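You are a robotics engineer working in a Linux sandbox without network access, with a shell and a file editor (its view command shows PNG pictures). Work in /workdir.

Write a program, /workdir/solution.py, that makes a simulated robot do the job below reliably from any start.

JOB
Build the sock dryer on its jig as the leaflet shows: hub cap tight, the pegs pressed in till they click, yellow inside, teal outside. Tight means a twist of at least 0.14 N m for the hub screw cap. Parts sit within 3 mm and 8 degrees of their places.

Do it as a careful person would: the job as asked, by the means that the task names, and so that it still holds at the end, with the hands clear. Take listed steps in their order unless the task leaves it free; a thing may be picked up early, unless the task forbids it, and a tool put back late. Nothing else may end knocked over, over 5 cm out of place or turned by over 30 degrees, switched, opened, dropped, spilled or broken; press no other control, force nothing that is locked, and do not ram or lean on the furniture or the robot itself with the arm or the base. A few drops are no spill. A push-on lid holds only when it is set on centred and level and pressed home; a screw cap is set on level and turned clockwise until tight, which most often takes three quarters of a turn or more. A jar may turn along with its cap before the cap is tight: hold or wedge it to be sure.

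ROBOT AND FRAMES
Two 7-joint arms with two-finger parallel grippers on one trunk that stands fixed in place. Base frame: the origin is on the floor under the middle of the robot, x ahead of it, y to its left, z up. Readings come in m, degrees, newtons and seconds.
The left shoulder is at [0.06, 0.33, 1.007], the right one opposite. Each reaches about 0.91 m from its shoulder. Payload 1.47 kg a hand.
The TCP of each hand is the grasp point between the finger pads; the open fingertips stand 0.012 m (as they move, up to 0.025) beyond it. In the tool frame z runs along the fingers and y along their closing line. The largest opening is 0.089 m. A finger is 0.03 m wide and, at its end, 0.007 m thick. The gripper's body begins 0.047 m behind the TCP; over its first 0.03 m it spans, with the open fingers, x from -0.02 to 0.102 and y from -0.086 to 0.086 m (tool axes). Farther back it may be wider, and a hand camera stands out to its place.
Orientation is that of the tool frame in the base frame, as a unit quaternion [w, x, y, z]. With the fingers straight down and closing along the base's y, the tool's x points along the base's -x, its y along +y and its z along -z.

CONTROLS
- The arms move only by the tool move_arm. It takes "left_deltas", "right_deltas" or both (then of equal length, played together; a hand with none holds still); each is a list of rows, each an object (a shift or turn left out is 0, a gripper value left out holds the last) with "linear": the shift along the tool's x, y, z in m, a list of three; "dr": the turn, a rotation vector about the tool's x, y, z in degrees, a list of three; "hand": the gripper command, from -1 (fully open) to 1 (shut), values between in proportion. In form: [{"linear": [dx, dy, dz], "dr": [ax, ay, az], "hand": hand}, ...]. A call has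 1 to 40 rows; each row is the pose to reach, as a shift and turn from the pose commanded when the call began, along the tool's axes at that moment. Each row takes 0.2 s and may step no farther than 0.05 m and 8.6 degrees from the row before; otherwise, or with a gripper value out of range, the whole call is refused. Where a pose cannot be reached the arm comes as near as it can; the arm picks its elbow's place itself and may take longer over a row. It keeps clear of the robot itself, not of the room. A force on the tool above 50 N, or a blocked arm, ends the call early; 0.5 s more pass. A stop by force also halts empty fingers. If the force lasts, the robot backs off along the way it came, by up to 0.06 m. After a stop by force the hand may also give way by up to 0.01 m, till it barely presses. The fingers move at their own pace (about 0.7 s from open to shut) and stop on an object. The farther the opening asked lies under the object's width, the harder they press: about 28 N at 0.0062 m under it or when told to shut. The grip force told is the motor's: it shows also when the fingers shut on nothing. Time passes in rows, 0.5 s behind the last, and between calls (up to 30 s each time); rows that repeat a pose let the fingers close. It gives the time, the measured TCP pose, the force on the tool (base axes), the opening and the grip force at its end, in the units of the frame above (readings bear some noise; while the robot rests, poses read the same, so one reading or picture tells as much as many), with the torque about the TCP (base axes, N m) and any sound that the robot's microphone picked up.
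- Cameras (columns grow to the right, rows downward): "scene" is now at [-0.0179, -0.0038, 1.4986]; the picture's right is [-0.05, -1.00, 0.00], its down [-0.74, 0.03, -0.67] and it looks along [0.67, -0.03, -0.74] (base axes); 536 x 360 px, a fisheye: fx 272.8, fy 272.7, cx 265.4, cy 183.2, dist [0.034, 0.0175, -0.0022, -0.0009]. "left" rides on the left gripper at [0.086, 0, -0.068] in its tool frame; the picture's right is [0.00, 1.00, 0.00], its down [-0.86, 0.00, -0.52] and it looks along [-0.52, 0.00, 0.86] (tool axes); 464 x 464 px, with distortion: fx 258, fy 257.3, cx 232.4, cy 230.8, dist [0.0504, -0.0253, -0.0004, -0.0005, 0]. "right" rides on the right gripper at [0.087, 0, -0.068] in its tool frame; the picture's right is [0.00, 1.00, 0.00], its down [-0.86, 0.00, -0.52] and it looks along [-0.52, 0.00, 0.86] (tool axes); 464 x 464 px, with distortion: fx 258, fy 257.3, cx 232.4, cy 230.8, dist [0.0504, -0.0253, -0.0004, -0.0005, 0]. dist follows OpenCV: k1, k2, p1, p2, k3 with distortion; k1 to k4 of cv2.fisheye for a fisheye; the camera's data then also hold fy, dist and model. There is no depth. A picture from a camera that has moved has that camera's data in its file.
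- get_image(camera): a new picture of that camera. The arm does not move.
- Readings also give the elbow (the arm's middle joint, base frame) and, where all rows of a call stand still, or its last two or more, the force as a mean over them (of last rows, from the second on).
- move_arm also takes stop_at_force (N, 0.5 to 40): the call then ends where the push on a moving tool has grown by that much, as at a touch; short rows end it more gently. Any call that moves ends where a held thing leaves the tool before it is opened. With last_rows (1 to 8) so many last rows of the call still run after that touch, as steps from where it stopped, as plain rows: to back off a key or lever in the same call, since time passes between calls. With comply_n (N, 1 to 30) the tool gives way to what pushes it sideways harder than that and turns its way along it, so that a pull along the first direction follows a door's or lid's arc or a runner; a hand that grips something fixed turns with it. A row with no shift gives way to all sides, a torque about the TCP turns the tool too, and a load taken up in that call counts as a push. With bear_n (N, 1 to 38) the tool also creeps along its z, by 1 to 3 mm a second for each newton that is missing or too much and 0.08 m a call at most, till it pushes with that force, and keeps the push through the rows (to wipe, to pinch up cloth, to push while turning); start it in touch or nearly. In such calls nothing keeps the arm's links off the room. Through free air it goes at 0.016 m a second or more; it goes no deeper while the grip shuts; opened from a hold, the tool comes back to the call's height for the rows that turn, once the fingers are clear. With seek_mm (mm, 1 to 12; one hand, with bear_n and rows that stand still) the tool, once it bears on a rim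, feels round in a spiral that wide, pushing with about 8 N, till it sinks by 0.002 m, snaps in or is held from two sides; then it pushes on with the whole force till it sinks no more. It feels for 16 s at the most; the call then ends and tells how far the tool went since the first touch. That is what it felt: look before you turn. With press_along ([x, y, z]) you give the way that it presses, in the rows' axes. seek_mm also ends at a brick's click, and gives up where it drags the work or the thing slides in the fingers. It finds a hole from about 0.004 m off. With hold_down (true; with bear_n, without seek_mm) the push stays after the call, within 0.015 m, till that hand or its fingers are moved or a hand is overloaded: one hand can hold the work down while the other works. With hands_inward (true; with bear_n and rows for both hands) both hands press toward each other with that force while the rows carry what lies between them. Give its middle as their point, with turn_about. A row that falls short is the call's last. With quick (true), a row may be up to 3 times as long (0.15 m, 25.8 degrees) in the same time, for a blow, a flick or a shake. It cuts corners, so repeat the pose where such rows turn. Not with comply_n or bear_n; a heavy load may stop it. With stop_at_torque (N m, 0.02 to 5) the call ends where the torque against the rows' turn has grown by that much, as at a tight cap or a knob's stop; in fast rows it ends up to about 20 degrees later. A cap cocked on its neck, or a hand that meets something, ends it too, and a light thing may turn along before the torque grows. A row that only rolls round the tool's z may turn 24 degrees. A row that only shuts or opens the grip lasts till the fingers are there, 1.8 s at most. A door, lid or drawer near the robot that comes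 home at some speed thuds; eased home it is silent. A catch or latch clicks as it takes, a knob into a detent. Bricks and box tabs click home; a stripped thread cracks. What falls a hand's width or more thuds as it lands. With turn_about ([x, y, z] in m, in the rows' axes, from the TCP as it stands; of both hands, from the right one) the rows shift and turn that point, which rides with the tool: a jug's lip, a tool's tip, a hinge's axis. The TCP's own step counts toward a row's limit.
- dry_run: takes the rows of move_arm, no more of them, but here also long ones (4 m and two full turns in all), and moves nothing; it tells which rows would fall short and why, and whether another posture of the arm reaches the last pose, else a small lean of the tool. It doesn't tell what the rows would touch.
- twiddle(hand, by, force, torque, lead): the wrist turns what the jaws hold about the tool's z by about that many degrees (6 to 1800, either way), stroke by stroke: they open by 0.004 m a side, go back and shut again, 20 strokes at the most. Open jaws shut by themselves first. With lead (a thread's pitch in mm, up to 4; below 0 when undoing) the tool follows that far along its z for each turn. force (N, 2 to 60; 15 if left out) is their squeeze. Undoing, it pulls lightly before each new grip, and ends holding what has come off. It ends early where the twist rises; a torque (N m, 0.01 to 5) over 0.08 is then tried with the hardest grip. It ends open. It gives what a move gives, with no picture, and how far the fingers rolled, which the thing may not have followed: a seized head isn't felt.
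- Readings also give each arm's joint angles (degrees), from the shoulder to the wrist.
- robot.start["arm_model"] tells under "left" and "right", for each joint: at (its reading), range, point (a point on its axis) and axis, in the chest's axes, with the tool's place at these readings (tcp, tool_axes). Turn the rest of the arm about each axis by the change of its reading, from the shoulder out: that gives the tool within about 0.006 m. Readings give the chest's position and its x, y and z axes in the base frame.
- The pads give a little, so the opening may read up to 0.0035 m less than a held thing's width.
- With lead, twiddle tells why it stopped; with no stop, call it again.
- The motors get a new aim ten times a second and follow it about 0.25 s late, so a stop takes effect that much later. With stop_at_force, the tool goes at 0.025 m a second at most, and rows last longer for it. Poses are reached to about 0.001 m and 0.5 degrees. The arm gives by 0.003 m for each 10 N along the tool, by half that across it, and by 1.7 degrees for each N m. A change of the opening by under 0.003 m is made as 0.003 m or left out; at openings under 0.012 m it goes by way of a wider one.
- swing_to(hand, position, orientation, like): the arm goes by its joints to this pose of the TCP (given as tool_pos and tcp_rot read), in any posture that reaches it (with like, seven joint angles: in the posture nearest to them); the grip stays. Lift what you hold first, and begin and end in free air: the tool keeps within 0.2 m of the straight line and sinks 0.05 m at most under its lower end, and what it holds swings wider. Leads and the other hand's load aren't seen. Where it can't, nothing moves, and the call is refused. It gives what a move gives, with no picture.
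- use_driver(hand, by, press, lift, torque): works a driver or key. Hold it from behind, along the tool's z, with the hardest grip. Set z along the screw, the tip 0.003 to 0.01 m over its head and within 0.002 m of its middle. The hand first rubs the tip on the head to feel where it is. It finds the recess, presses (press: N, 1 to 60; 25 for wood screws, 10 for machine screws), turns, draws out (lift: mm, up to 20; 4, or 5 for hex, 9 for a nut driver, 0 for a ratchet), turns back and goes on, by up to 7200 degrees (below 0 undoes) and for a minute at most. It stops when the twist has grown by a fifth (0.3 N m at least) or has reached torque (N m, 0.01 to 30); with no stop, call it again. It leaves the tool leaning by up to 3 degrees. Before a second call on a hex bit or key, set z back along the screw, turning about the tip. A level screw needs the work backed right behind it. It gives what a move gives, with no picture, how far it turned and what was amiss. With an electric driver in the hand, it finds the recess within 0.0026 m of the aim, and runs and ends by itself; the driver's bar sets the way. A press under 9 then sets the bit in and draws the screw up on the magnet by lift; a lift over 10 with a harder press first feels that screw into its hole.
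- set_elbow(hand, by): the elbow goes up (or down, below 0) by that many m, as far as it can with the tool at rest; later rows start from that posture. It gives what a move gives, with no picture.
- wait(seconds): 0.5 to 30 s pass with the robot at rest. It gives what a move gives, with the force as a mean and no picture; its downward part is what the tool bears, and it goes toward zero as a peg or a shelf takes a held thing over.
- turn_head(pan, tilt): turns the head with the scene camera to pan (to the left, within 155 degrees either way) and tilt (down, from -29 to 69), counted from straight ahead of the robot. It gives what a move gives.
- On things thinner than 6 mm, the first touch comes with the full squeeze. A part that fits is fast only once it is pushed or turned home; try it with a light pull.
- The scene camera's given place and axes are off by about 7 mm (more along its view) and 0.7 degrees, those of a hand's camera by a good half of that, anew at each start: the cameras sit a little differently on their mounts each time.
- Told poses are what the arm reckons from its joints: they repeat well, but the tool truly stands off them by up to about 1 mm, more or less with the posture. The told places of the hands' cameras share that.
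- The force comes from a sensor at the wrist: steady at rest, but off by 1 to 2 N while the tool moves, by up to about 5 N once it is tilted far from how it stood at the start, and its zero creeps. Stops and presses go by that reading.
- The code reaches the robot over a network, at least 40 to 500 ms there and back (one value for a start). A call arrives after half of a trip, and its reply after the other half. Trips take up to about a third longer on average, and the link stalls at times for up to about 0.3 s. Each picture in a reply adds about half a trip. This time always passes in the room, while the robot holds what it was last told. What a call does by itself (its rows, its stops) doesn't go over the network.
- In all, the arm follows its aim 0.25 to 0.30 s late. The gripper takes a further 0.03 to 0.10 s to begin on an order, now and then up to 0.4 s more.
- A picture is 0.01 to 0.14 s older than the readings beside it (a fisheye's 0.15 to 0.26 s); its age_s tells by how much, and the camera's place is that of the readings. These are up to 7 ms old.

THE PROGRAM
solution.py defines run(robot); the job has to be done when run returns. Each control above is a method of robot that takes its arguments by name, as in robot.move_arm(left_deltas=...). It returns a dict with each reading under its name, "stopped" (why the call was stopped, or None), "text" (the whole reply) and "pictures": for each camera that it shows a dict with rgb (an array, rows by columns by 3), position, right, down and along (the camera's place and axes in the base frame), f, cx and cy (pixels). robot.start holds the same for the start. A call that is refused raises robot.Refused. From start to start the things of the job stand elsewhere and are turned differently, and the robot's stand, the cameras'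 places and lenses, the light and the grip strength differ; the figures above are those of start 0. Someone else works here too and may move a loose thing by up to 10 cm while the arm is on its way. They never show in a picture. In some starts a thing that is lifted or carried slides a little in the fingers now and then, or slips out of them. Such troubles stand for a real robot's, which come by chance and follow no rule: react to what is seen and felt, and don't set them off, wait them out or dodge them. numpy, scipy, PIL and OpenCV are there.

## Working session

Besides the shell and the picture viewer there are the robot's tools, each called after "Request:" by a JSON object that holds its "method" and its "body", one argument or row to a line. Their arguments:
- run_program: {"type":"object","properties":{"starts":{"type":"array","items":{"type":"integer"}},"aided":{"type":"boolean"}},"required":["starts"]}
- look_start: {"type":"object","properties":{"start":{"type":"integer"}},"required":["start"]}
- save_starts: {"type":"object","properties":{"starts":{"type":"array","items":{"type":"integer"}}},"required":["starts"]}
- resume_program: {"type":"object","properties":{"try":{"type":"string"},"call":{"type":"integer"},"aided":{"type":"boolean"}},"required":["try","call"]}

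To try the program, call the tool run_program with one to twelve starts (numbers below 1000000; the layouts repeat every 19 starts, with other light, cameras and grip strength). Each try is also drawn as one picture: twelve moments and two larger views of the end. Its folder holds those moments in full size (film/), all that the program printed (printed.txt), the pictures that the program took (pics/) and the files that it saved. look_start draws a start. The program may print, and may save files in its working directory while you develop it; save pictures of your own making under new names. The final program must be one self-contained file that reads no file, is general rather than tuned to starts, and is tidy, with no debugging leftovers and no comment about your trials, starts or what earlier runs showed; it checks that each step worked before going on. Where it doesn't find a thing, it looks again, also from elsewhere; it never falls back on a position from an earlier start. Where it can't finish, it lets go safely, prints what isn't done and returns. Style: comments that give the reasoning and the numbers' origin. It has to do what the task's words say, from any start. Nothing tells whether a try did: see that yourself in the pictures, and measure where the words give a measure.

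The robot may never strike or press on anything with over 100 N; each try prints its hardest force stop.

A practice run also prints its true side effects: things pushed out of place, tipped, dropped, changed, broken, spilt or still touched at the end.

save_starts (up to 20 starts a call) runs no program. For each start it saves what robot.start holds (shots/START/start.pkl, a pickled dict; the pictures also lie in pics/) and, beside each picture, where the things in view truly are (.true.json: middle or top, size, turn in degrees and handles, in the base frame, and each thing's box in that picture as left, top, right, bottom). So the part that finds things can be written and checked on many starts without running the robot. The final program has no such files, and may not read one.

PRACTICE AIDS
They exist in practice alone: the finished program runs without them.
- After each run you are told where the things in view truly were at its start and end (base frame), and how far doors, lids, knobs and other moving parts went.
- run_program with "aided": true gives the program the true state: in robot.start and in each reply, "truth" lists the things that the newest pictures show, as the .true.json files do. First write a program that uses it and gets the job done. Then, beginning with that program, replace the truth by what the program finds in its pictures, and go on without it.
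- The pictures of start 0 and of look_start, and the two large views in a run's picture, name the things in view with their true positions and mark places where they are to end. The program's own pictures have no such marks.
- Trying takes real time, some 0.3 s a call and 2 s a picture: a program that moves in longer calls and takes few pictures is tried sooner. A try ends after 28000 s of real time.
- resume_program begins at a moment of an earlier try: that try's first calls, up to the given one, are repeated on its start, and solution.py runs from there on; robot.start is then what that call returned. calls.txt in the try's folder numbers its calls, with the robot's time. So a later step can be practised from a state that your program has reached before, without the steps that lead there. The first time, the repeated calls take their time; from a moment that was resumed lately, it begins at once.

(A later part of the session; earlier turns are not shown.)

```bash
cd /workdir && cat src/p3_vision.py
```

```text
# ---------------------------------------------------------------------------------- pictures

# Colours count relative to the white plastic; the board sets the balance, as it is seldom overexposed.
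BOARD_COLOUR = np.array([0.86, 0.71, 0.52])
# Weights of red, green and blue under which each plastic is brighter than all around it.
CHANNELS = {'white': (0, 0, 1), 'teal': (-1.5, 0.75, 0.75), 'yellow': (0, 1.6, -1.1)}
# Blue over red hardly depends on the shade: 0.2 on yellow, 0.58 on wood, 1 on white, 2.5 on teal.
BLUENESS = {'yellow': (0, 0.38), 'wood': (0.42, 0.74), 'white': (0.8, 1.35), 'teal': (1.5, np.inf)}


def offset(values):
    """A small pose from three shifts in mm and three turns in degrees."""
    return Pose(np.asarray(values[:3]) * MM, rot(values[3:6]))


def sample(image, pixels, way=cv2.INTER_LINEAR):
    return cv2.remap(image, np.float32(pixels[..., 0]), np.float32(pixels[..., 1]), way)


def shows(rgb, colour):
    low, high = BLUENESS[colour]
    blueness = rgb[..., 2] / np.maximum(rgb[..., 0], 0.01)
    return (blueness > low) & (blueness < high) & (rgb.max(-1) > (0.45 if colour == 'white' else 0.12))


class View:
    """A picture, its lens, the camera's pose, and which pixels are not hidden by something nearer."""

    def __init__(self, picture, mount=Pose(), white=255):
        self.rgb = np.float32(picture['rgb'] / white)
        self.focal, self.centre = np.array([[picture['f'], picture['fy']], [picture['cx'], picture['cy']]])
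        self.distortion, self.fisheye = np.array(picture['dist']), picture['model'] == 'fisheye'
        u, _, vt = np.linalg.svd(np.array([picture['right'], picture['down'], picture['along']], float).T)
        self.told = Pose(picture['position'], u @ vt)
        self.pose = self.told * mount
        self.clear = np.pad(np.ones(np.array(self.rgb.shape[:2]) - 8, np.uint8), 4)

    def lens(self, local):
        """Pixels of points given in the camera's frame."""
        x, y = (local[..., axis] / np.maximum(local[..., 2], 1e-3) for axis in (0, 1))
        d = self.distortion
        if self.fisheye:
            radius = np.hypot(x, y) + 1e-9
            angle = np.arctan(radius)
            scale = angle * np.polyval([*d[::-1], 1], angle ** 2) / radius
            x, y = x * scale, y * scale
        else:
            square = np.minimum(x * x + y * y, 2)  # beyond the picture's corners the polynomial folds back
            scale = 1 + d[0] * square + d[1] * square ** 2
            x, y = (x * scale + 2 * d[2] * x * y + d[3] * (square + 2 * x * x),
                    y * scale + 2 * d[3] * x * y + d[2] * (square + 2 * y * y))
        return np.clip(np.stack([x, y], -1) * self.focal + self.centre, -5000, 5000)

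    def project(self, points):
        return self.lens(self.pose.inverse(points))

    def hiding(self, solids, margin=3):
        """This view without the pixels on which convex solids (arrays of points) fall."""
        view = copy.copy(self)
        view.clear = self.clear.copy()
        for points in solids:
            hull = cv2.convexHull(np.int32(np.round(self.project(points))))
            cv2.fillConvexPoly(view.clear, hull, 0)
            cv2.polylines(view.clear, [hull], True, 0, 2 * margin)
        return view

    def colours(self, points):
        """For a 2-d array of points their colours, and whether they are in sight."""
        pixels = self.project(points)
        return sample(self.rgb, pixels), sample(self.clear, pixels, cv2.INTER_NEAREST) > 0


def grid(middle, half, cell):
    """A level square of points round the middle; x goes with the columns, y with the rows."""
    steps = np.arange(-round(half / cell), round(half / cell) + 1) * cell
    x, y = np.meshgrid(steps, steps)
    return middle + np.stack([x, y, 0 * x], -1)


def rim(middle, radius):
    return middle + radius * np.array([heading(angle) for angle in range(0, 360, 6)])


# ---------------------------------------------------------------------------------- edge fits

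def straight(a, b, margin=1.5, spacing=2.5):
    """Edge points with their tangents, from ends in mm.  Seen from above, the bright side is the left."""
    a, b = np.array(a, float), np.array(b, float)
    along = np.linspace(margin, length(b - a) - margin, int(length(b - a) / spacing) + 1)
    tangent = (b - a) / length(b - a)
    return np.c_[(a + along[:, None] * tangent) * MM, np.tile(tangent, (len(along), 1))]


def polygon(corners, z, **options):
    return np.vstack([straight((*a, z), (*b, z), **options) for a, b in zip(corners, np.roll(corners, -1, 0))])


def rectangle(x0, x1, half, z, **options):
    return polygon([(x0, -half), (x1, -half), (x1, half), (x0, half)], z, **options)


def arc(x, z, radius, angles=range(0, 360, 30), hole=False):
    return np.array([[*(([x, 0, z] + radius * heading(angle)) * MM), *heading(angle + (-90 if hole else 90))]
                     for angle in angles])


def placed(edges, pose):
    return np.c_[pose(edges[:, :3]), edges[:, 3:] @ pose.R.T]


# The top faces of the hub's six wedges, with a slot along x.
WEDGE = polygon([(11.48, 6.63), (34.88, 6.63), (30.74, 17.75), (23.18, 26.89)], 0, margin=2.2, spacing=2.4)
HUB_EDGES = np.vstack([placed(WEDGE, level([0, 0, 0], angle)) for angle in range(0, 360, 60)])
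# An arm's root block with its hole, then its bar and its two sockets.
ROOT_EDGES = np.vstack([rectangle(-8.8, 16.9, 5.85, 17.6), arc(0, 17.6, 3, hole=True)])
BAR_EDGES = np.vstack([straight((x0, -5.85, 12.7), (x1, -5.85, 12.7), 1, 4) for x0, x1 in ((21, 57), (77, 120))]
                      + [straight((x1, 5.85, 12.7), (x0, 5.85, 12.7), 1, 4) for x0, x1 in ((21, 57), (77, 120))]
                      + [arc(67, 15.05, 8.4, np.r_[60:121:12, 240:301:12]), arc(67, 13.9, 3.25, hole=True),
                         arc(129.8, 15.05, 8.4, range(-120, 121, 15)), arc(129.8, 13.9, 3.25, hole=True)])
ARM_EDGES = np.vstack([ROOT_EDGES, BAR_EDGES])
ARM_ENDS = np.vstack([ROOT_EDGES, arc(129.8, 15.05, 8.4, range(-60, 61, 8))])
CAP_EDGES = arc(0, 2, 29.2, range(0, 360, 5))
# The outline of the fully open fingertips in the tool frame, the mean of ten calibrated cameras.
FINGER = np.vstack([straight((15, 46.85, 11.5), (15, 50.85, 11.5), 0, 0.7),
                    straight((-13, 44.35, 11.15), (12, 44.35, 11.15), 0),
                    straight((-14.2, 44.35, -20), (-14.2, 44.35, 9), 0),
                    straight((15, 52.25, 10), (15, 52.25, 0), 0, 1.2),
                    straight((15, 53.2, -6), (15, 53.2, -18), 0, 1.5)])
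FINGER_EDGES = np.vstack([FINGER, FINGER * [1, -1, 1, -1, 1, -1]])
# The ends of a peg's two jaws.
PEG_EDGES = np.vstack([rectangle(x0, x1, 6, 0, margin=0.9, spacing=1.3) for x0, x1 in ((-4.2, -1.5), (1.5, 4.2))])


def nearest_edges(view, image, edges, reach):
    """Across each edge (in the camera's frame), the strongest fall of brightness within reach pixels.

    Gives its pixel, the direction searched, a weight for its contrast, and whether it is in sight."""
    pixels = view.lens(edges[:, :3])
    tangents = view.lens(edges[:, :3] + 1e-4 * edges[:, 3:]) - pixels
    tangents /= np.linalg.norm(tangents, axis=1)[:, None] + 1e-12
    normals = np.c_[-tangents[:, 1], tangents[:, 0]]
    steps = np.arange(-reach - 2, reach + 2.01, 0.25)
    lines = pixels[:, None] + steps[:, None] * normals[:, None]
    profiles = sum(sample(image, lines + aside * tangents[:, None], cv2.INTER_CUBIC) for aside in (-0.7, 0, 0.7)) / 3
    fall = -np.gradient(cv2.GaussianBlur(profiles, (0, 1), 2), 0.25, axis=1)
    if image.ndim == 3:  # any change of colour counts
        fall = np.linalg.norm(fall, axis=2)
    before, here, after = fall[:, :-2], fall[:, 1:-1], fall[:, 2:]
    steps = steps[1:-1]
    peaks = np.where((here >= before) & (here > after) & (np.abs(steps) <= reach),
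                     here * np.exp(-0.5 * (steps / reach) ** 2), 0)
    best = peaks.argmax(1)
    a, b, c = (values[np.arange(len(best)), best] for values in (before, here, after))
    found = pixels + (steps[best] + 0.125 * (a - c) / np.minimum(a - 2 * b + c, -1e-9))[:, None] * normals
    seen = sample(view.clear, pixels[None], cv2.INTER_NEAREST)[0] > 0
    # The pictures' grain makes falls of up to 0.01 a pixel.
    return found, normals, seen * (peaks.max(1) > 0) * np.clip((b - 0.01) / 0.035, 0, 1), seen


Match = collections.namedtuple('Match', 'value score seen')


def fit(views, colour, model, spread, reaches, start=0):
    """Finds the small values x for which the edges model(x), one set a view, lie on the pictures' edges.

    spread tells how far each value may be off.  One more value is fitted with them: by how many pixels
    blur has swollen the bright areas.  The match also tells which share of the edges in sight fits
    (score), and which share is in sight (seen)."""
    images = [view.rgb @ np.float32(CHANNELS[colour]) if colour else view.rgb for view in views]
    spread = np.r_[spread, 0.3]
    x, free = np.zeros(len(spread)), np.nonzero(spread)[0]
    x[:-1] = start
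    for reach in reaches:
        found, normals, weights, seen = map(np.concatenate, zip(*(
            nearest_edges(*both, reach) for both in zip(views, images, model(x[:-1])))))

        def misses(x):
            pixels = np.vstack([view.lens(edges[:, :3]) for view, edges in zip(views, model(x[:-1]))])
            return ((pixels - found) * normals).sum(1) + x[-1]

        miss = misses(x)
        J = np.array([(misses(x + 0.01 * np.eye(len(x))[i]) - miss) / 0.01 for i in free]).T
        for scale in np.maximum(reach / 2 * 0.6 ** np.arange(8), 0.25):
            trust = weights / (1 + (miss / scale) ** 2) / 0.3 ** 2  # a good edge is found to 0.3 pixels
            step = -np.linalg.solve(J.T @ (J * trust[:, None]) + np.diag(spread[free] ** -2.0),
                                    J.T @ (trust * miss) + x[free] / spread[free] ** 2)
            x[free] += step
            miss = miss + J @ step
    return Match(x[:-1], ((weights > 0.25) & (np.abs(miss) < 0.7)).sum() / max(seen.sum(), 1), seen.mean())


def fit_pose(views, colour, edges, pose, spread, reaches=(4, 3, 2, 1.5)):
    """The pose of a part near the one given; spread is in mm and degrees along the part's own axes."""
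    match = fit(views, colour, lambda x: [placed(edges, view.pose.inverse * pose * offset(x)) for view in views],
                spread, reaches)
    return match._replace(value=pose * offset(match.value))


def search(view, colour, edges, pose, spans, steps):
    """The pose under which the edges show the most contrast, of all within spans along x, y and in yaw."""
    xs, ys, yaws = (np.arange(-span, span + 1e-6, step) for span, step in zip(spans, steps))
    shifts = np.array([[x, y, 0] for x in xs for y in ys]) * MM
    aside = np.cross(UP, edges[:, 3:]) * steps[1] * MM
    image = view.rgb @ np.float32(CHANNELS[colour])
    guesses = []
    for yaw in yaws:
        middle = edges[:, :3].mean(0) * [1, 1, 0]
        turn = level(middle, yaw) * Pose(-middle)
        bright, dark = (view.project(pose(turn(edges[:, :3] + side) + shifts[:, None])) for side in (aside, -aside))
        seen = sample(view.clear, bright, cv2.INTER_NEAREST) * sample(view.clear, dark, cv2.INTER_NEAREST)
        contrast = (seen * (sample(image, bright) - sample(image, dark))).sum(1)
        guesses.append((contrast.max(), pose * (turn + shifts[contrast.argmax()])))
    return max(guesses, key=lambda guess: guess[0])[1]


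# ---------------------------------------------------------------------------------- finding things

def spot_jig(view, middle, half, heights):
    """The hub's top, from the board: a disc of light wood with a white middle.  None if there is none."""
    cell, reach = 6 * MM, BOARD_RADIUS + 25 * MM
    radius = np.linalg.norm(grid(np.zeros(3), reach, cell), axis=-1)
    template = np.float32(np.clip((BOARD_RADIUS - radius) / cell + 0.5, 0, 1) - 2 * (radius < 30 * MM))
    # Red and green over blue: high on the board, half as high on the table, low on all that is white.
    image = view.rgb @ np.float32([0.5, 0.5, -1])
    best, hub = 0.62, None  # a board in full sight scores 0.7 to 0.9, other things up to 0.6
    for height in heights:
        points = grid(np.r_[middle[:2], height], half + reach, cell)
        # Where the picture ends, a chequer stands in for it, which matches nothing.
        chequer = np.float32(np.indices(points.shape[:2]).sum(0) % 2 * 2 * image.mean())
        plan = np.where(view.colours(points)[1], sample(image, view.project(points)), chequer)
        scores = cv2.matchTemplate(plan, template, cv2.TM_CCOEFF_NORMED)
        if scores.max() > best:
            row, column = np.array(np.unravel_index(scores.argmax(), scores.shape)) + len(template) // 2
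            best, hub = scores.max(), points[row, column] - BOARD * UP
    return hub


def fit_hub(view, middle):
    """The hub's pose near a middle known to 20 mm, with its x along one of the slots."""
    pose = search(view, 'white', HUB_EDGES, level(middle), (20, 20, 30), (2, 2, 5))
    return fit_pose([view], 'white', HUB_EDGES, pose, (3, 3, 15, 0, 0, 3))


def calibrate(views, hubs, camera):
    """The camera's error on its mount and the hub's true pose, from the hub as each view has it.

    The robot's data put that error at about 4 mm and 0.4 degrees.  The views of the hub give it to a
    millimetre only, since the tool itself stands up to that far off; the open fingertips, seen against
    the board in the second view, give the rest.  camera is the told pose of the camera in the tool frame."""
    spread = np.r_[4, 4, 4, 0.4, 0.4, 0.4, 9, 9, 15, 0, 0, 3, np.full(3 * len(views), 0.4)]
    first = hubs[0]
    hubs = [level(hub.p, first.yaw + wrap(hub.yaw - first.yaw, 60)) for hub in hubs]

    def model(x):
        mount, hub = offset(x[:6]), first * offset(x[6:12])
        return ([placed(HUB_EDGES, (view.told * mount).inverse * (hub + own * MM))
                 for view, own in zip(views, x[12:].reshape(-1, 3))]
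                + [placed(FINGER_EDGES, (camera * mount).inverse)])

    def misses(shares):
        pixels = [view.lens(edges[:, :3]) - view.project(hub(HUB_EDGES[:, :3]))
                  for view, edges, hub in zip(views, model(shares * spread), hubs)]
        return np.r_[np.ravel(pixels), shares]

    rough = least_squares(misses, np.zeros(len(spread))).x * spread
    match = fit(views + views[1:2], 'white', model, spread, (6, 4, 3, 2, 1.5), rough)
    return match._replace(value=(offset(match.value[:6]), first * offset(match.value[6:12])))


def presence(view, points, colour):
    """1 where the points show the colour, -1 where they show another, 0 where they are out of sight."""
    rgb, seen = view.colours(points)
    return np.float32(seen * (2 * shows(rgb, colour) - 1))


def peaks(scores, least, apart):
    """Rows and columns of the highest scores, at least so many cells apart."""
    scores = scores.copy()
    while scores.max() > least:
        row, column = np.unravel_index(scores.argmax(), scores.shape)
        cv2.circle(scores, (int(column), int(row)), apart, float(scores.min()), -1)
        yield row, column


def spot_arms(view, middle, half):
    """Matches of the arms that lie face up on the level of the middle, at most half a side from it."""
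    cell = 2 * MM
    points = grid(middle + 14 * MM * UP, half, cell)
    white = presence(view, points, 'white')
    x, y, _ = np.moveaxis(grid(np.zeros(3), 80 * MM, cell), -1, 0)
    yaws, scores = np.arange(0, 180, 4), []
    for yaw in yaws:  # a white stripe with something else on both sides, beyond where its flanks may show
        along, aside = np.abs(np.stack([x, y, 0 * x], -1) @ rot(yaw * UP)[:, :2]).transpose(2, 0, 1)
        stripe = (aside < 4 * MM) & (along < 72 * MM)
        sides = (aside > 13 * MM) & (aside < 17 * MM) & (along < 72 * MM)
        scores.append(cv2.filter2D(white, -1, np.float32(stripe / stripe.sum() - sides / sides.sum()) / 2))
    scores = np.array(scores)
    found = []
    for row, column in peaks(scores.max(0), 0.4, 6):
        centre, yaw = np.r_[points[row, column, :2], middle[2]], yaws[scores[:, row, column].argmax()]
        if not any(np.all(np.abs(match.value.inverse(centre)[:2] - [ARM_MIDDLE, 0]) < [0.12, 0.012])
                   for match in found):
            match = orient_arm(view, centre, yaw)
            if match.score > 0.85 and match.seen > 0.4:  # the wrong way round, 0.8 of the edges still fit
                found.append(match)
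    return found


def orient_arm(view, centre, yaw):
    """Fits an arm to a white stripe, trying both ways round and all places along it."""
    matches = []
    for pose in (level(centre, yaw), level(centre, yaw + 180)):
        pose = search(view, 'white', ARM_EDGES, pose * Pose([-ARM_MIDDLE, 0, 0]), (0, 8, 6), (1, 1, 1))
        matches.append(fit_arm(view, search(view, 'white', ARM_EDGES, pose, (60, 1, 0), (1, 1, 1))))
    return max(matches, key=lambda match: (match.score - 0.85) * match.seen)


def fit_arm(view, pose):
    return fit_pose([view], 'white', ARM_EDGES, pose, (4, 5, 0.7, 0, 0, 3), (5, 3, 2, 1.5))


def spot_caps(view, middle, half):
    """Matches of the cap, if it stands on the level of the middle."""
    points = grid(middle + FLANGE_TOP * UP, half, 2 * MM)
    radius = np.linalg.norm(grid(np.zeros(3), 40 * MM, 2 * MM), axis=-1)
    disc, around = radius < 27 * MM, (radius > 33 * MM) & (radius < 40 * MM)
    scores = cv2.filter2D(presence(view, points, 'teal'), -1, np.float32(disc / disc.sum() - around / around.sum()) / 2)
    matches = [fit_cap(view, level(np.r_[points[place][:2], middle[2]])) for place in peaks(scores, 0.5, 25)]
    return [match for match in matches if match.score > 0.6 and match.seen > 0.4]


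def fit_cap(view, pose):
    return fit_pose([view], 'teal', CAP_EDGES, pose, (5, 5, 0.7, 0, 0, 0), (6, 4, 2, 1.5))


def spot_pegs(view, middle, half, colour):
    """Matches of the pegs that stand upright with their tops on the level of the middle.

    Where one stands, nearly all of an upright line shows its colour; the rest is its spring and slots."""
    points = grid(middle, half, 1.5 * MM)
    line = np.mean([presence(view, points - depth * MM * UP, colour) > 0 for depth in range(0, 49, 8)], 0)
    scores = cv2.GaussianBlur(line, (0, 0), 1.5)
    scores *= cv2.blur(line, (21, 21)) < 0.55  # the cap is wider than any peg
    matches = [orient_peg(view, points[place], colour) for place in peaks(scores, 0.65, 14)]
    return [match for match in matches if match.score > 0.6 and match.seen > 0.8]


def orient_peg(view, top, colour):
    pose = search(view, colour, PEG_EDGES, level(top), (9, 9, 90), (1, 1, 15))
    return fit_pose([view], colour, PEG_EDGES, pose, (1, 1, 0.7, 0, 0, 8), (2, 1.5, 1.2))


# ---------------------------------------------------------------------------------- the parts

class Kind:
    """One kind of part.  Its body is a list of cylinders (one end, other end, radius), in mm."""

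    def __init__(self, name, colour, body, edges, width, opening, turns):
        self.name, self.colour, self.edges, self.turns = name, colour, edges, turns
        self.width, self.opening = width, opening  # between the pads, and of the fingers before and after
        self.body = [(np.array(a) * MM, np.array(b) * MM, radius * MM) for a, b, radius in body]
        skin = []
        for a, b, radius in self.body:
            across = np.linalg.svd([b - a])[2][1:]
            skin += [[*(middle + radius * heading(angle)[:2] @ across), 0] for angle in range(0, 360, 30)
                     for middle in np.linspace(a, b, int(length(b - a) / (10 * MM)) + 2)]
        self.skin = np.array(skin)

    def solids(self, pose):
        for a, b, radius in self.body:
            a, b = pose(a), pose(b)
            lying = radius * length((b - a)[:2]) / length(b - a)
            inset = 0.75 * lying * (b - a) / length(b - a)  # as the room's solids have round ends
            yield a + inset, b - inset, radius, max(a[2], b[2]) + lying


PEG_BODY = [((0, 0, 0), (0, 0, -55), 8.5), ((0, 0, -55), (0, 0, -65), 3)]
ARM = Kind('arm', 'white', [((-8.8, 0, 8.8), (138.2, 0, 8.8), 8.8)], ARM_EDGES, BAR_WIDTH, 24 * MM, [0])
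CAP = Kind('cap', 'teal', [((0, 0, 0), (0, 0, 2), 29.3), ((0, 0, 0), (0, 0, 18), 16)], CAP_EDGES,
           2 * KNOB_RADIUS, 43 * MM, range(0, 360, 15))
YELLOW, TEAL = (Kind(colour + ' peg', colour, PEG_BODY, PEG_EDGES, BAR_WIDTH, 24 * MM, [0, 180])
                for colour in ('yellow', 'teal'))


class Part:
    def __init__(self, kind, pose):
        self.kind, self.pose = kind, pose

    @property
    def middle(self):
        return self.pose(self.kind.skin[:, :3].mean(0))

    def grips(self):
        """Poses of the tool that take the part."""
        kind, pose = self.kind, self.pose
        if kind is ARM:  # on the bar, as near the root as the fingers clear the hub
            places = [(pose([36 * MM, 0, 2 * MM]), pose.yaw + turn, lean)
                      for turn in (0, 180) for lean in range(-20, 46, 5)]
        elif kind is CAP:  # on the knob, 2 mm above the flange
            places = [(pose([0, 0, 4 * MM]), yaw, lean) for yaw in range(0, 360, 10) for lean in range(0, 57, 4)]
        else:  # the farther the tool leans, the higher it has to stay over the other pegs
            places = [(pose([0, 0, np.interp(lean, (15, 60), (-30, -20)) * MM]), pose.yaw + turn, lean)
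                      for turn in (0, 180) for lean in range(0, 68, 3)]
        return [pinch(point, yaw, lean, kind.width) for point, yaw, lean in places]

    def refit(self, view):
        """The match of the part in a close view, near the pose that it is thought to have."""
        kind = self.kind
        if kind is ARM:
            return fit_arm(view, search(view, 'white', ARM_EDGES, self.pose, (6, 6, 4), (1, 1, 1)))
        if kind is CAP:
            return fit_cap(view, search(view, 'teal', CAP_EDGES, self.pose, (10, 10, 0), (2, 2, 1)))
        pose = search(view, kind.colour, PEG_EDGES, self.pose, (4, 4, 10), (0.5, 0.8, 5))
        return fit_pose([view], None, PEG_EDGES, pose, (1, 1, 0.7, 0, 0, 3), (2, 1.5))
```

```bash
cd /workdir && sed -n 1,330p src/p4_job.py
```

```text
# ---------------------------------------------------------------------------------- the bench

class Bench:
    """The jig, the table round it and the loose parts on it, as the hands' cameras have seen them."""

    def __init__(self, robot):
        self.link = Link(robot)
        self.room = Room(min(robot.start[side + '_tool_pos'][2] for side in ('left', 'right')) - 0.15)
        self.hands = [Hand(self.link, side, self.room) for side in ('left', 'right')]
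        self.workers = []  # the hands that reach the jig, once their cameras are calibrated
        self.hub, self.parts, self.bare = None, [], None

    def park(self, hand, angle=60):
        """Puts a hand out to its side, high above the table and out of the other's way."""
        angle = angle if hand.side == 'left' else -angle
        pose = Pose(hand.shoulder + 0.33 * heading(angle) + 0.05 * UP, tool(angle))
        if length(hand.pose.p - pose.p) > 20 * MM:
            hand.travel(pose)

    def use(self, hand):
        for other in self.hands:
            if other is not hand:
                self.park(other)
        return hand

    def find_jig(self):
        """The hub's place to about 40 mm, by the head camera."""
        for angle in (60, 90):
            for hand in self.hands:
                self.park(hand, angle)
            for pan in (self.link.readings['head pan, tilt'][0], 0, 45, -45, 90, -90):
                self.link.call('turn_head', pan=pan, tilt=45)
                self.link.call('wait', seconds=0.5)  # the head's pictures lag
                middle = spot_jig(View(self.link.picture('scene')), 0.5 * heading(pan), 0.6,
                                  np.arange(0.6, 0.96, 0.015))
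                if middle is not None:
                    return middle
        raise Trouble('the jig is not to be seen')

    def set_up(self):
        middle = self.find_jig()
        self.place_hub(level(middle))
        self.bare = np.zeros(self.cells(0).shape[:2], bool)
        self.bare[:, :len(self.bare) // 2 + round(0.19 / CELL)] = True  # nothing tall stands before the jig's far rim
        self.map_walls()
        self.bare[:] = False
        views = []
        for hand in sorted(self.hands, key=lambda hand: length(hand.shoulder - middle)):
            view = self.calibrate(hand)
            if view is not None:
                self.workers.append(hand)
                views.append(view)
        if not self.workers:
            raise Trouble('no hand gets a clear look at the hub')
        for view in views:
            self.map_table(view)

    def place_hub(self, hub):
        self.hub = hub
        self.room.table = hub.p[2] + TABLE
        self.room.put('jig', (hub.p, hub.p, BOARD_RADIUS + 1 * MM, hub.p[2] + BOARD))
        self.room.put('hub', (hub.p, hub.p, HUB_RADIUS, hub.p[2]), (hub.p, hub.p, 7 * MM, hub.p[2] + POST_HEIGHT))
        self.room.put('unseen', (hub.p, hub.p, 0.5, hub.p[2]))

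    def calibrate(self, hand):
        """Calibrates a hand's camera on the hub; gives its widest view, or None if the hand is no use."""
        azimuth = hand.azimuth(self.hub.p)
        middle, pictures, hubs = self.hub.p, [], []
        for distance, turn, lean in ((0.3, 0, 45), (0.17, 0, 30), (0.17, -60, 30), (0.17, 60, 30), (0.17, 0, 15)):
            pose = hand.viewpoint(middle, distance, azimuth + turn, lean)
            if pose is None:
                continue
            self.use(hand).grip(FULL_OPENING)
            hand.travel(pose)
            picture = hand.picture()
            if not pictures:
                middle = spot_jig(View(picture), middle, 0.08, middle[2] + BOARD + np.arange(-70, 71, 5) * MM)
                if middle is None:
                    return None
            match = fit_hub(View(picture), middle)
            if match.score > 0.8:
                pictures.append(picture)
                hubs.append(match.value)
                if len(pictures) == 1:
                    middle = match.value.p
                    self.place_hub(self.hub if self.workers else match.value)
        if len(pictures) < 3:
            return None
        match = calibrate([View(picture) for picture in pictures], hubs, hand.camera)
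        if match.score < 0.8:
            return None
        hand.mount, hub = match.value
        self.place_hub(self.hub.towards(level(hub.p, self.hub.yaw + wrap(hub.yaw - self.hub.yaw, 60)),
                                        1 / (len(self.workers) + 1)))
        rgb, seen = hand.past_gripper(View(pictures[0], hand.mount)).colours(rim(hub.p + BOARD * UP, 0.1)[None])
        hand.white = 255 * np.median(rgb[seen], 0) / BOARD_COLOUR
        return hand.past_gripper(View(pictures[0], hand.mount, hand.white))

    # ------------------------------------------------------------------------------ the table

    @property
    def frame(self):
        """On the table under the hub, with x away from the robot."""
        return level(self.hub.p + TABLE * UP, bearing(self.hub.p))

    def cells(self, height):
        return self.frame(grid(height * UP, 0.5, CELL))

    def past_board(self, view):
        return view.hiding([rim(self.hub.p + BOARD * UP, BOARD_RADIUS)])

    def map_table(self, view):
        """Notes where the table is seen with nothing on it but parts."""
        rgb, seen = self.past_board(view).colours(self.cells(0))
        self.bare |= seen & (shows(rgb, 'wood') | shows(rgb, 'teal') | shows(rgb, 'yellow'))
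        self.map_walls()

    def table_top(self):
        """The cells of bare table, with gaps as narrow as an arm closed, and those under the board."""
        under = np.linalg.norm(grid(np.zeros(3), 0.5, CELL), axis=-1) < BOARD_RADIUS + 25 * MM
        return cv2.morphologyEx(np.uint8(self.bare | under), cv2.MORPH_CLOSE, np.ones((5, 5))) > 0

    def map_walls(self):
        """Beyond the jig, whatever is not bare table may be the leaflet, which stands 0.3 m high."""
        top, cells = self.table_top(), self.cells(0)
        near = len(top) // 2 + round(0.1 / CELL)
        firsts = [cells[row, near + np.argmin(np.r_[top[row:row + 3, near:-1].all(0), False])]
                  for row in range(0, len(top) - 2, 3)]
        ahead, left = self.frame.R.T[:2]
        self.room.put('leaflet', *[(first + CELL * (ahead + left), first + 0.3 * ahead, 2 * CELL, self.room.table + 0.3)
                                   for first in firsts])

    def on_table(self, points):
        """Whether the points all lie over the table, 20 mm from its edges."""
        top = cv2.erode(np.uint8(self.table_top()), np.ones((9, 9)))
        places = self.frame.inverse(points)[None, :, :2] / CELL + len(top) // 2
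        return sample(top, places, cv2.INTER_NEAREST).all()

    # ------------------------------------------------------------------------------ loose parts

    def move_part(self, part, pose):
        part.pose = pose
        self.room.put(part, *part.kind.solids(pose))

    def remove_part(self, part):
        self.parts.remove(part)
        self.room.forget(part)

    def spot_parts(self, view):
        """All the loose parts in a view, each with how well it is seen."""
        table, low = self.frame.p, self.past_board(view)
        matches = [(ARM, match) for match in spot_arms(low, table, 0.48)]
        matches += [(CAP, match) for match in spot_caps(low, table, 0.48)]
        matches += [(kind, match) for kind in (YELLOW, TEAL)
                    for match in spot_pegs(view, table + PEG_IN_RACK * UP, 0.45, kind.colour)
                    if length((match.value.p - table)[:2]) > BOARD_RADIUS]
        return [(match.score * match.seen / length(match.value.p - view.pose.p), Part(kind, match.value))
                for kind, match in matches]

    def survey(self):
        """Looks at the table all round the jig, and notes the loose parts afresh."""
        self.room.put('unseen', (self.hub.p, self.hub.p, 0.5, self.hub.p[2]))
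        targets = [self.frame(0.28 * heading(angle)) for angle in (-135, -90, -50, 135, 90, 50)]
        sightings = []
        for target in targets:
            hand = min(self.workers, key=lambda hand: length(hand.shoulder - target))
            pose = hand.viewpoint(target, 0.32, hand.azimuth(target), 30)
            if pose is not None:
                self.use(hand).grip(FULL_OPENING)
                hand.travel(pose)
                view = hand.look()
                self.map_table(view)
                sightings += self.spot_parts(view)
        for part in list(self.parts):
            self.remove_part(part)
        for _, part in sorted(sightings, key=lambda pair: -pair[0]):
            if self.room.gap(np.r_[part.middle, 0][None], skip=set(self.room.solids) - set(self.parts) | {'table'}) > 0:
                self.parts.append(part)
                self.move_part(part, part.pose)
        if 'rack' not in self.room.solids:  # a plate 17 mm high that reaches 35 mm beyond the pegs
            self.room.put('rack', *[(part.middle, part.middle, 35 * MM, self.room.table + 17 * MM)
                                    for part in self.parts if part.kind in (YELLOW, TEAL)])
        self.room.forget('unseen')


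CELL = 5 * MM

# ---------------------------------------------------------------------------------- the job

Plan = collections.namedtuple('Plan', 'hand part held slot turn')
CAP_SET_ON, CAP_PITCH = 6.3 * MM, 2 * MM


class Job(Bench):
    """The building of the dryer."""

    def __init__(self, robot):
        super().__init__(robot)
        self.open = {ARM: list(range(6)), CAP: [0], YELLOW: list(range(6)), TEAL: list(range(6))}
        self.tight = False
        self.troubles = 0  # since the last part was fitted
        self.dice = np.random.default_rng(0)

    def seat(self, kind, slot):
        """Where a part belongs; the cap, where it rests before it is turned."""
        if kind is CAP:
            return self.hub + CAP_SET_ON * UP
        arm = self.hub * level(BOARD * UP + PIN_RADIUS * heading(60 * slot), 60 * slot)
        return arm if kind is ARM else on_socket(arm, kind)

    # ------------------------------------------------------------------------------ planning

    def lifts_clear(self, part):
        skin = balls(part.pose, part.kind.skin)
        return self.room.gap(skin, (part, 'table', 'rack')) > 3 * MM

    def plan(self, kind):
        """The easiest way to bring a part of this kind to an open place, or None.

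        Near parts go first, which clears the way to the others; and each part goes to the hardest place
        that it can be brought to.  After troubles, chance varies the choice."""
        pairs = itertools.product([part for part in self.parts if part.kind is kind], self.workers)
        for part, hand in sorted(pairs, key=lambda pair: length(pair[0].middle - pair[1].shoulder)):
            if not self.lifts_clear(part):
                continue
            options = collections.defaultdict(list)
            for grip in part.grips():
                taking = hand.effort(grip, kind.opening, [part])
                if taking < np.inf:
                    held = grip.inverse * part.pose
                    for slot, turn in itertools.product(self.open[kind], kind.turns):
                        pose = self.seat(kind, slot) * level([0, 0, 0], turn) * held.inverse
                        effort = taking + hand.effort(pose, kind.opening) + self.troubles * self.dice.random()
                        options[slot].append((effort, grip, pose, Plan(hand, part, held, slot, turn)))
            best = [next((option for option in sorted(ways, key=lambda option: option[0])[:30] if option[0] < np.inf
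                          and all(hand.posture(pose) is not None for pose in option[1:3])), None)
                    for ways in options.values()]
            if any(best):
                return max(filter(None, best), key=lambda option: option[0])[3]

    # ------------------------------------------------------------------------------ taking

    def measure(self, hand, part, pose):
        """Looks at a part from above a pose of the tool; tells whether it lies where it was thought to."""
        hand.travel(hand.vantage(pose, part.pose(part.kind.edges[:, :3])))
        view = hand.look()
        match = part.refit(self.past_board(view) if part.middle[2] < self.hub.p[2] - 0.05 else view)
        if match.score < 0.6 or match.seen < 0.3:
            raise Trouble(f'the {part.kind.name} is not where it was')
        change = part.pose.inverse * match.value
        self.move_part(part, match.value)
        return length(change.p) < 5 * MM and abs(change.yaw) < 4

    def take(self, hand, part, held):
        """Grips a part so that it has this pose in the tool frame; tells whether it did."""
        kind = part.kind
        self.use(hand).grip(kind.opening)
        if not self.measure(hand, part, part.pose * held.inverse):
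            return False
        grip = part.pose * held.inverse
        top = max(solid[3] for solid in kind.solids(part.pose))
        above = top + 6 * MM - grip(gripper_hull(kind.opening)[:, :3])[:, 2].min()
        hand.travel(hand.raised(grip, above + 4 * MM))
        hand.move(grip, careful=True)
        hand.grip(0)
        if abs(hand.opening - kind.width) > 2.5 * MM:
            hand.grip(kind.opening)
            raise Trouble(f'the fingers missed the {kind.name}')
        self.remove_part(part)
        hand.part, hand.held = part, hand.pose.inverse * part.pose
        hand.held.p[1] = 0  # the fingers centre it
        return True

    def lift(self, hand):
        """Lifts the part a little, too little to catch under the board, and puts it back if it is held amiss."""
        grip = hand.aim
        hand.move(grip + 28 * MM * UP, careful=True)
        try:
            self.check_hold(hand, hand.look())
        except Trouble:
            hand.touch(grip, 0)
            self.let_go(hand)
            raise

    def let_go(self, hand):
        """Opens the fingers and draws them up, clear of the part."""
        kind, hand.part = hand.part.kind, None
        hand.grip(kind.opening)
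        hand.move(hand.raised(hand.pose, 14 * MM), careful=True)
        hand.move(hand.raised(hand.pose, 26 * MM))

    def check_hold(self, hand, view):
        """Makes sure that the part is still in the fingers, and notes how it lies there."""
        kind = hand.part.kind
        if abs(hand.opening - kind.width) > 2.5 * MM:
            raise Trouble(f'the {kind.name} has slipped out of the fingers')
        pose = view.told * hand.camera.inverse
        if kind is ARM:  # when it slides, it tilts about the middle of the pads
            pads = Pose([0, 0, 20 * MM])
            guesses = [pads * Pose(R=rot([0, tilt, 0])) * pads.inverse * hand.held for tilt in (0, -3, 3, -6, 6, -9, 9)]
            match = max((fit_pose([view], 'white', ARM_EDGES, pose * guess, (3, 0.5, 2, 0, 3, 0.5), (5, 3, 2, 1.5))
                         for guess in guesses), key=lambda match: match.score)
            # Shifted by one socket, most of an arm's edges fit as well as before; its ends do not.
            if min(match.score, fit_pose([view], 'white', ARM_ENDS, match.value, np.zeros(6), [1.5]).score) < 0.6:
                raise Trouble('the arm does not lie in the fingers as it should')
        elif kind is CAP:
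            match = fit_pose([view], 'teal', CAP_EDGES, pose * hand.held, (2, 2, 1, 0, 0, 0))
        else:
            return
        if match.score > 0.6:
            hand.held = pose.inverse * match.value

    # ------------------------------------------------------------------------------ shifting

    def awkwardness(self, part, pose):
        """How far a part at a pose is from lying in easy reach with room round it."""
        skin = balls(pose, part.kind.skin)
        point = pose([36 * MM if part.kind is ARM else 0, 0, 0])
        # Upright, the tool reaches 0.71 m; the round cap can be taken with the tool leaning outwards.
        far = min(length((point - hand.shoulder)[:2]) for hand in self.workers) - (0.8 if part.kind is CAP else 0.66)
        from_board = np.linalg.norm((skin[:, :3] - self.hub.p)[:, :2], axis=1).min() - BOARD_RADIUS
        return (max(0, far) + 2 * max(0, 60 * MM - from_board)
                + 2 * max(0, 22 * MM - self.room.gap(skin, (part, 'table', 'jig'))))

    def slides(self, part, end):
        """Whether a part can slide to a pose without meeting anything or getting farther under the board."""
        way = [balls(pose, part.kind.skin) for pose in [part.pose] + between(part.pose, end, 10 * MM, 5)]
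        gaps = [self.room.gap(skin, (part, 'table')) for skin in way]
        return min(gaps) >= min(gaps[0] - 0.5 * MM, 4 * MM) and self.on_table(way[-1][:, :3])
```

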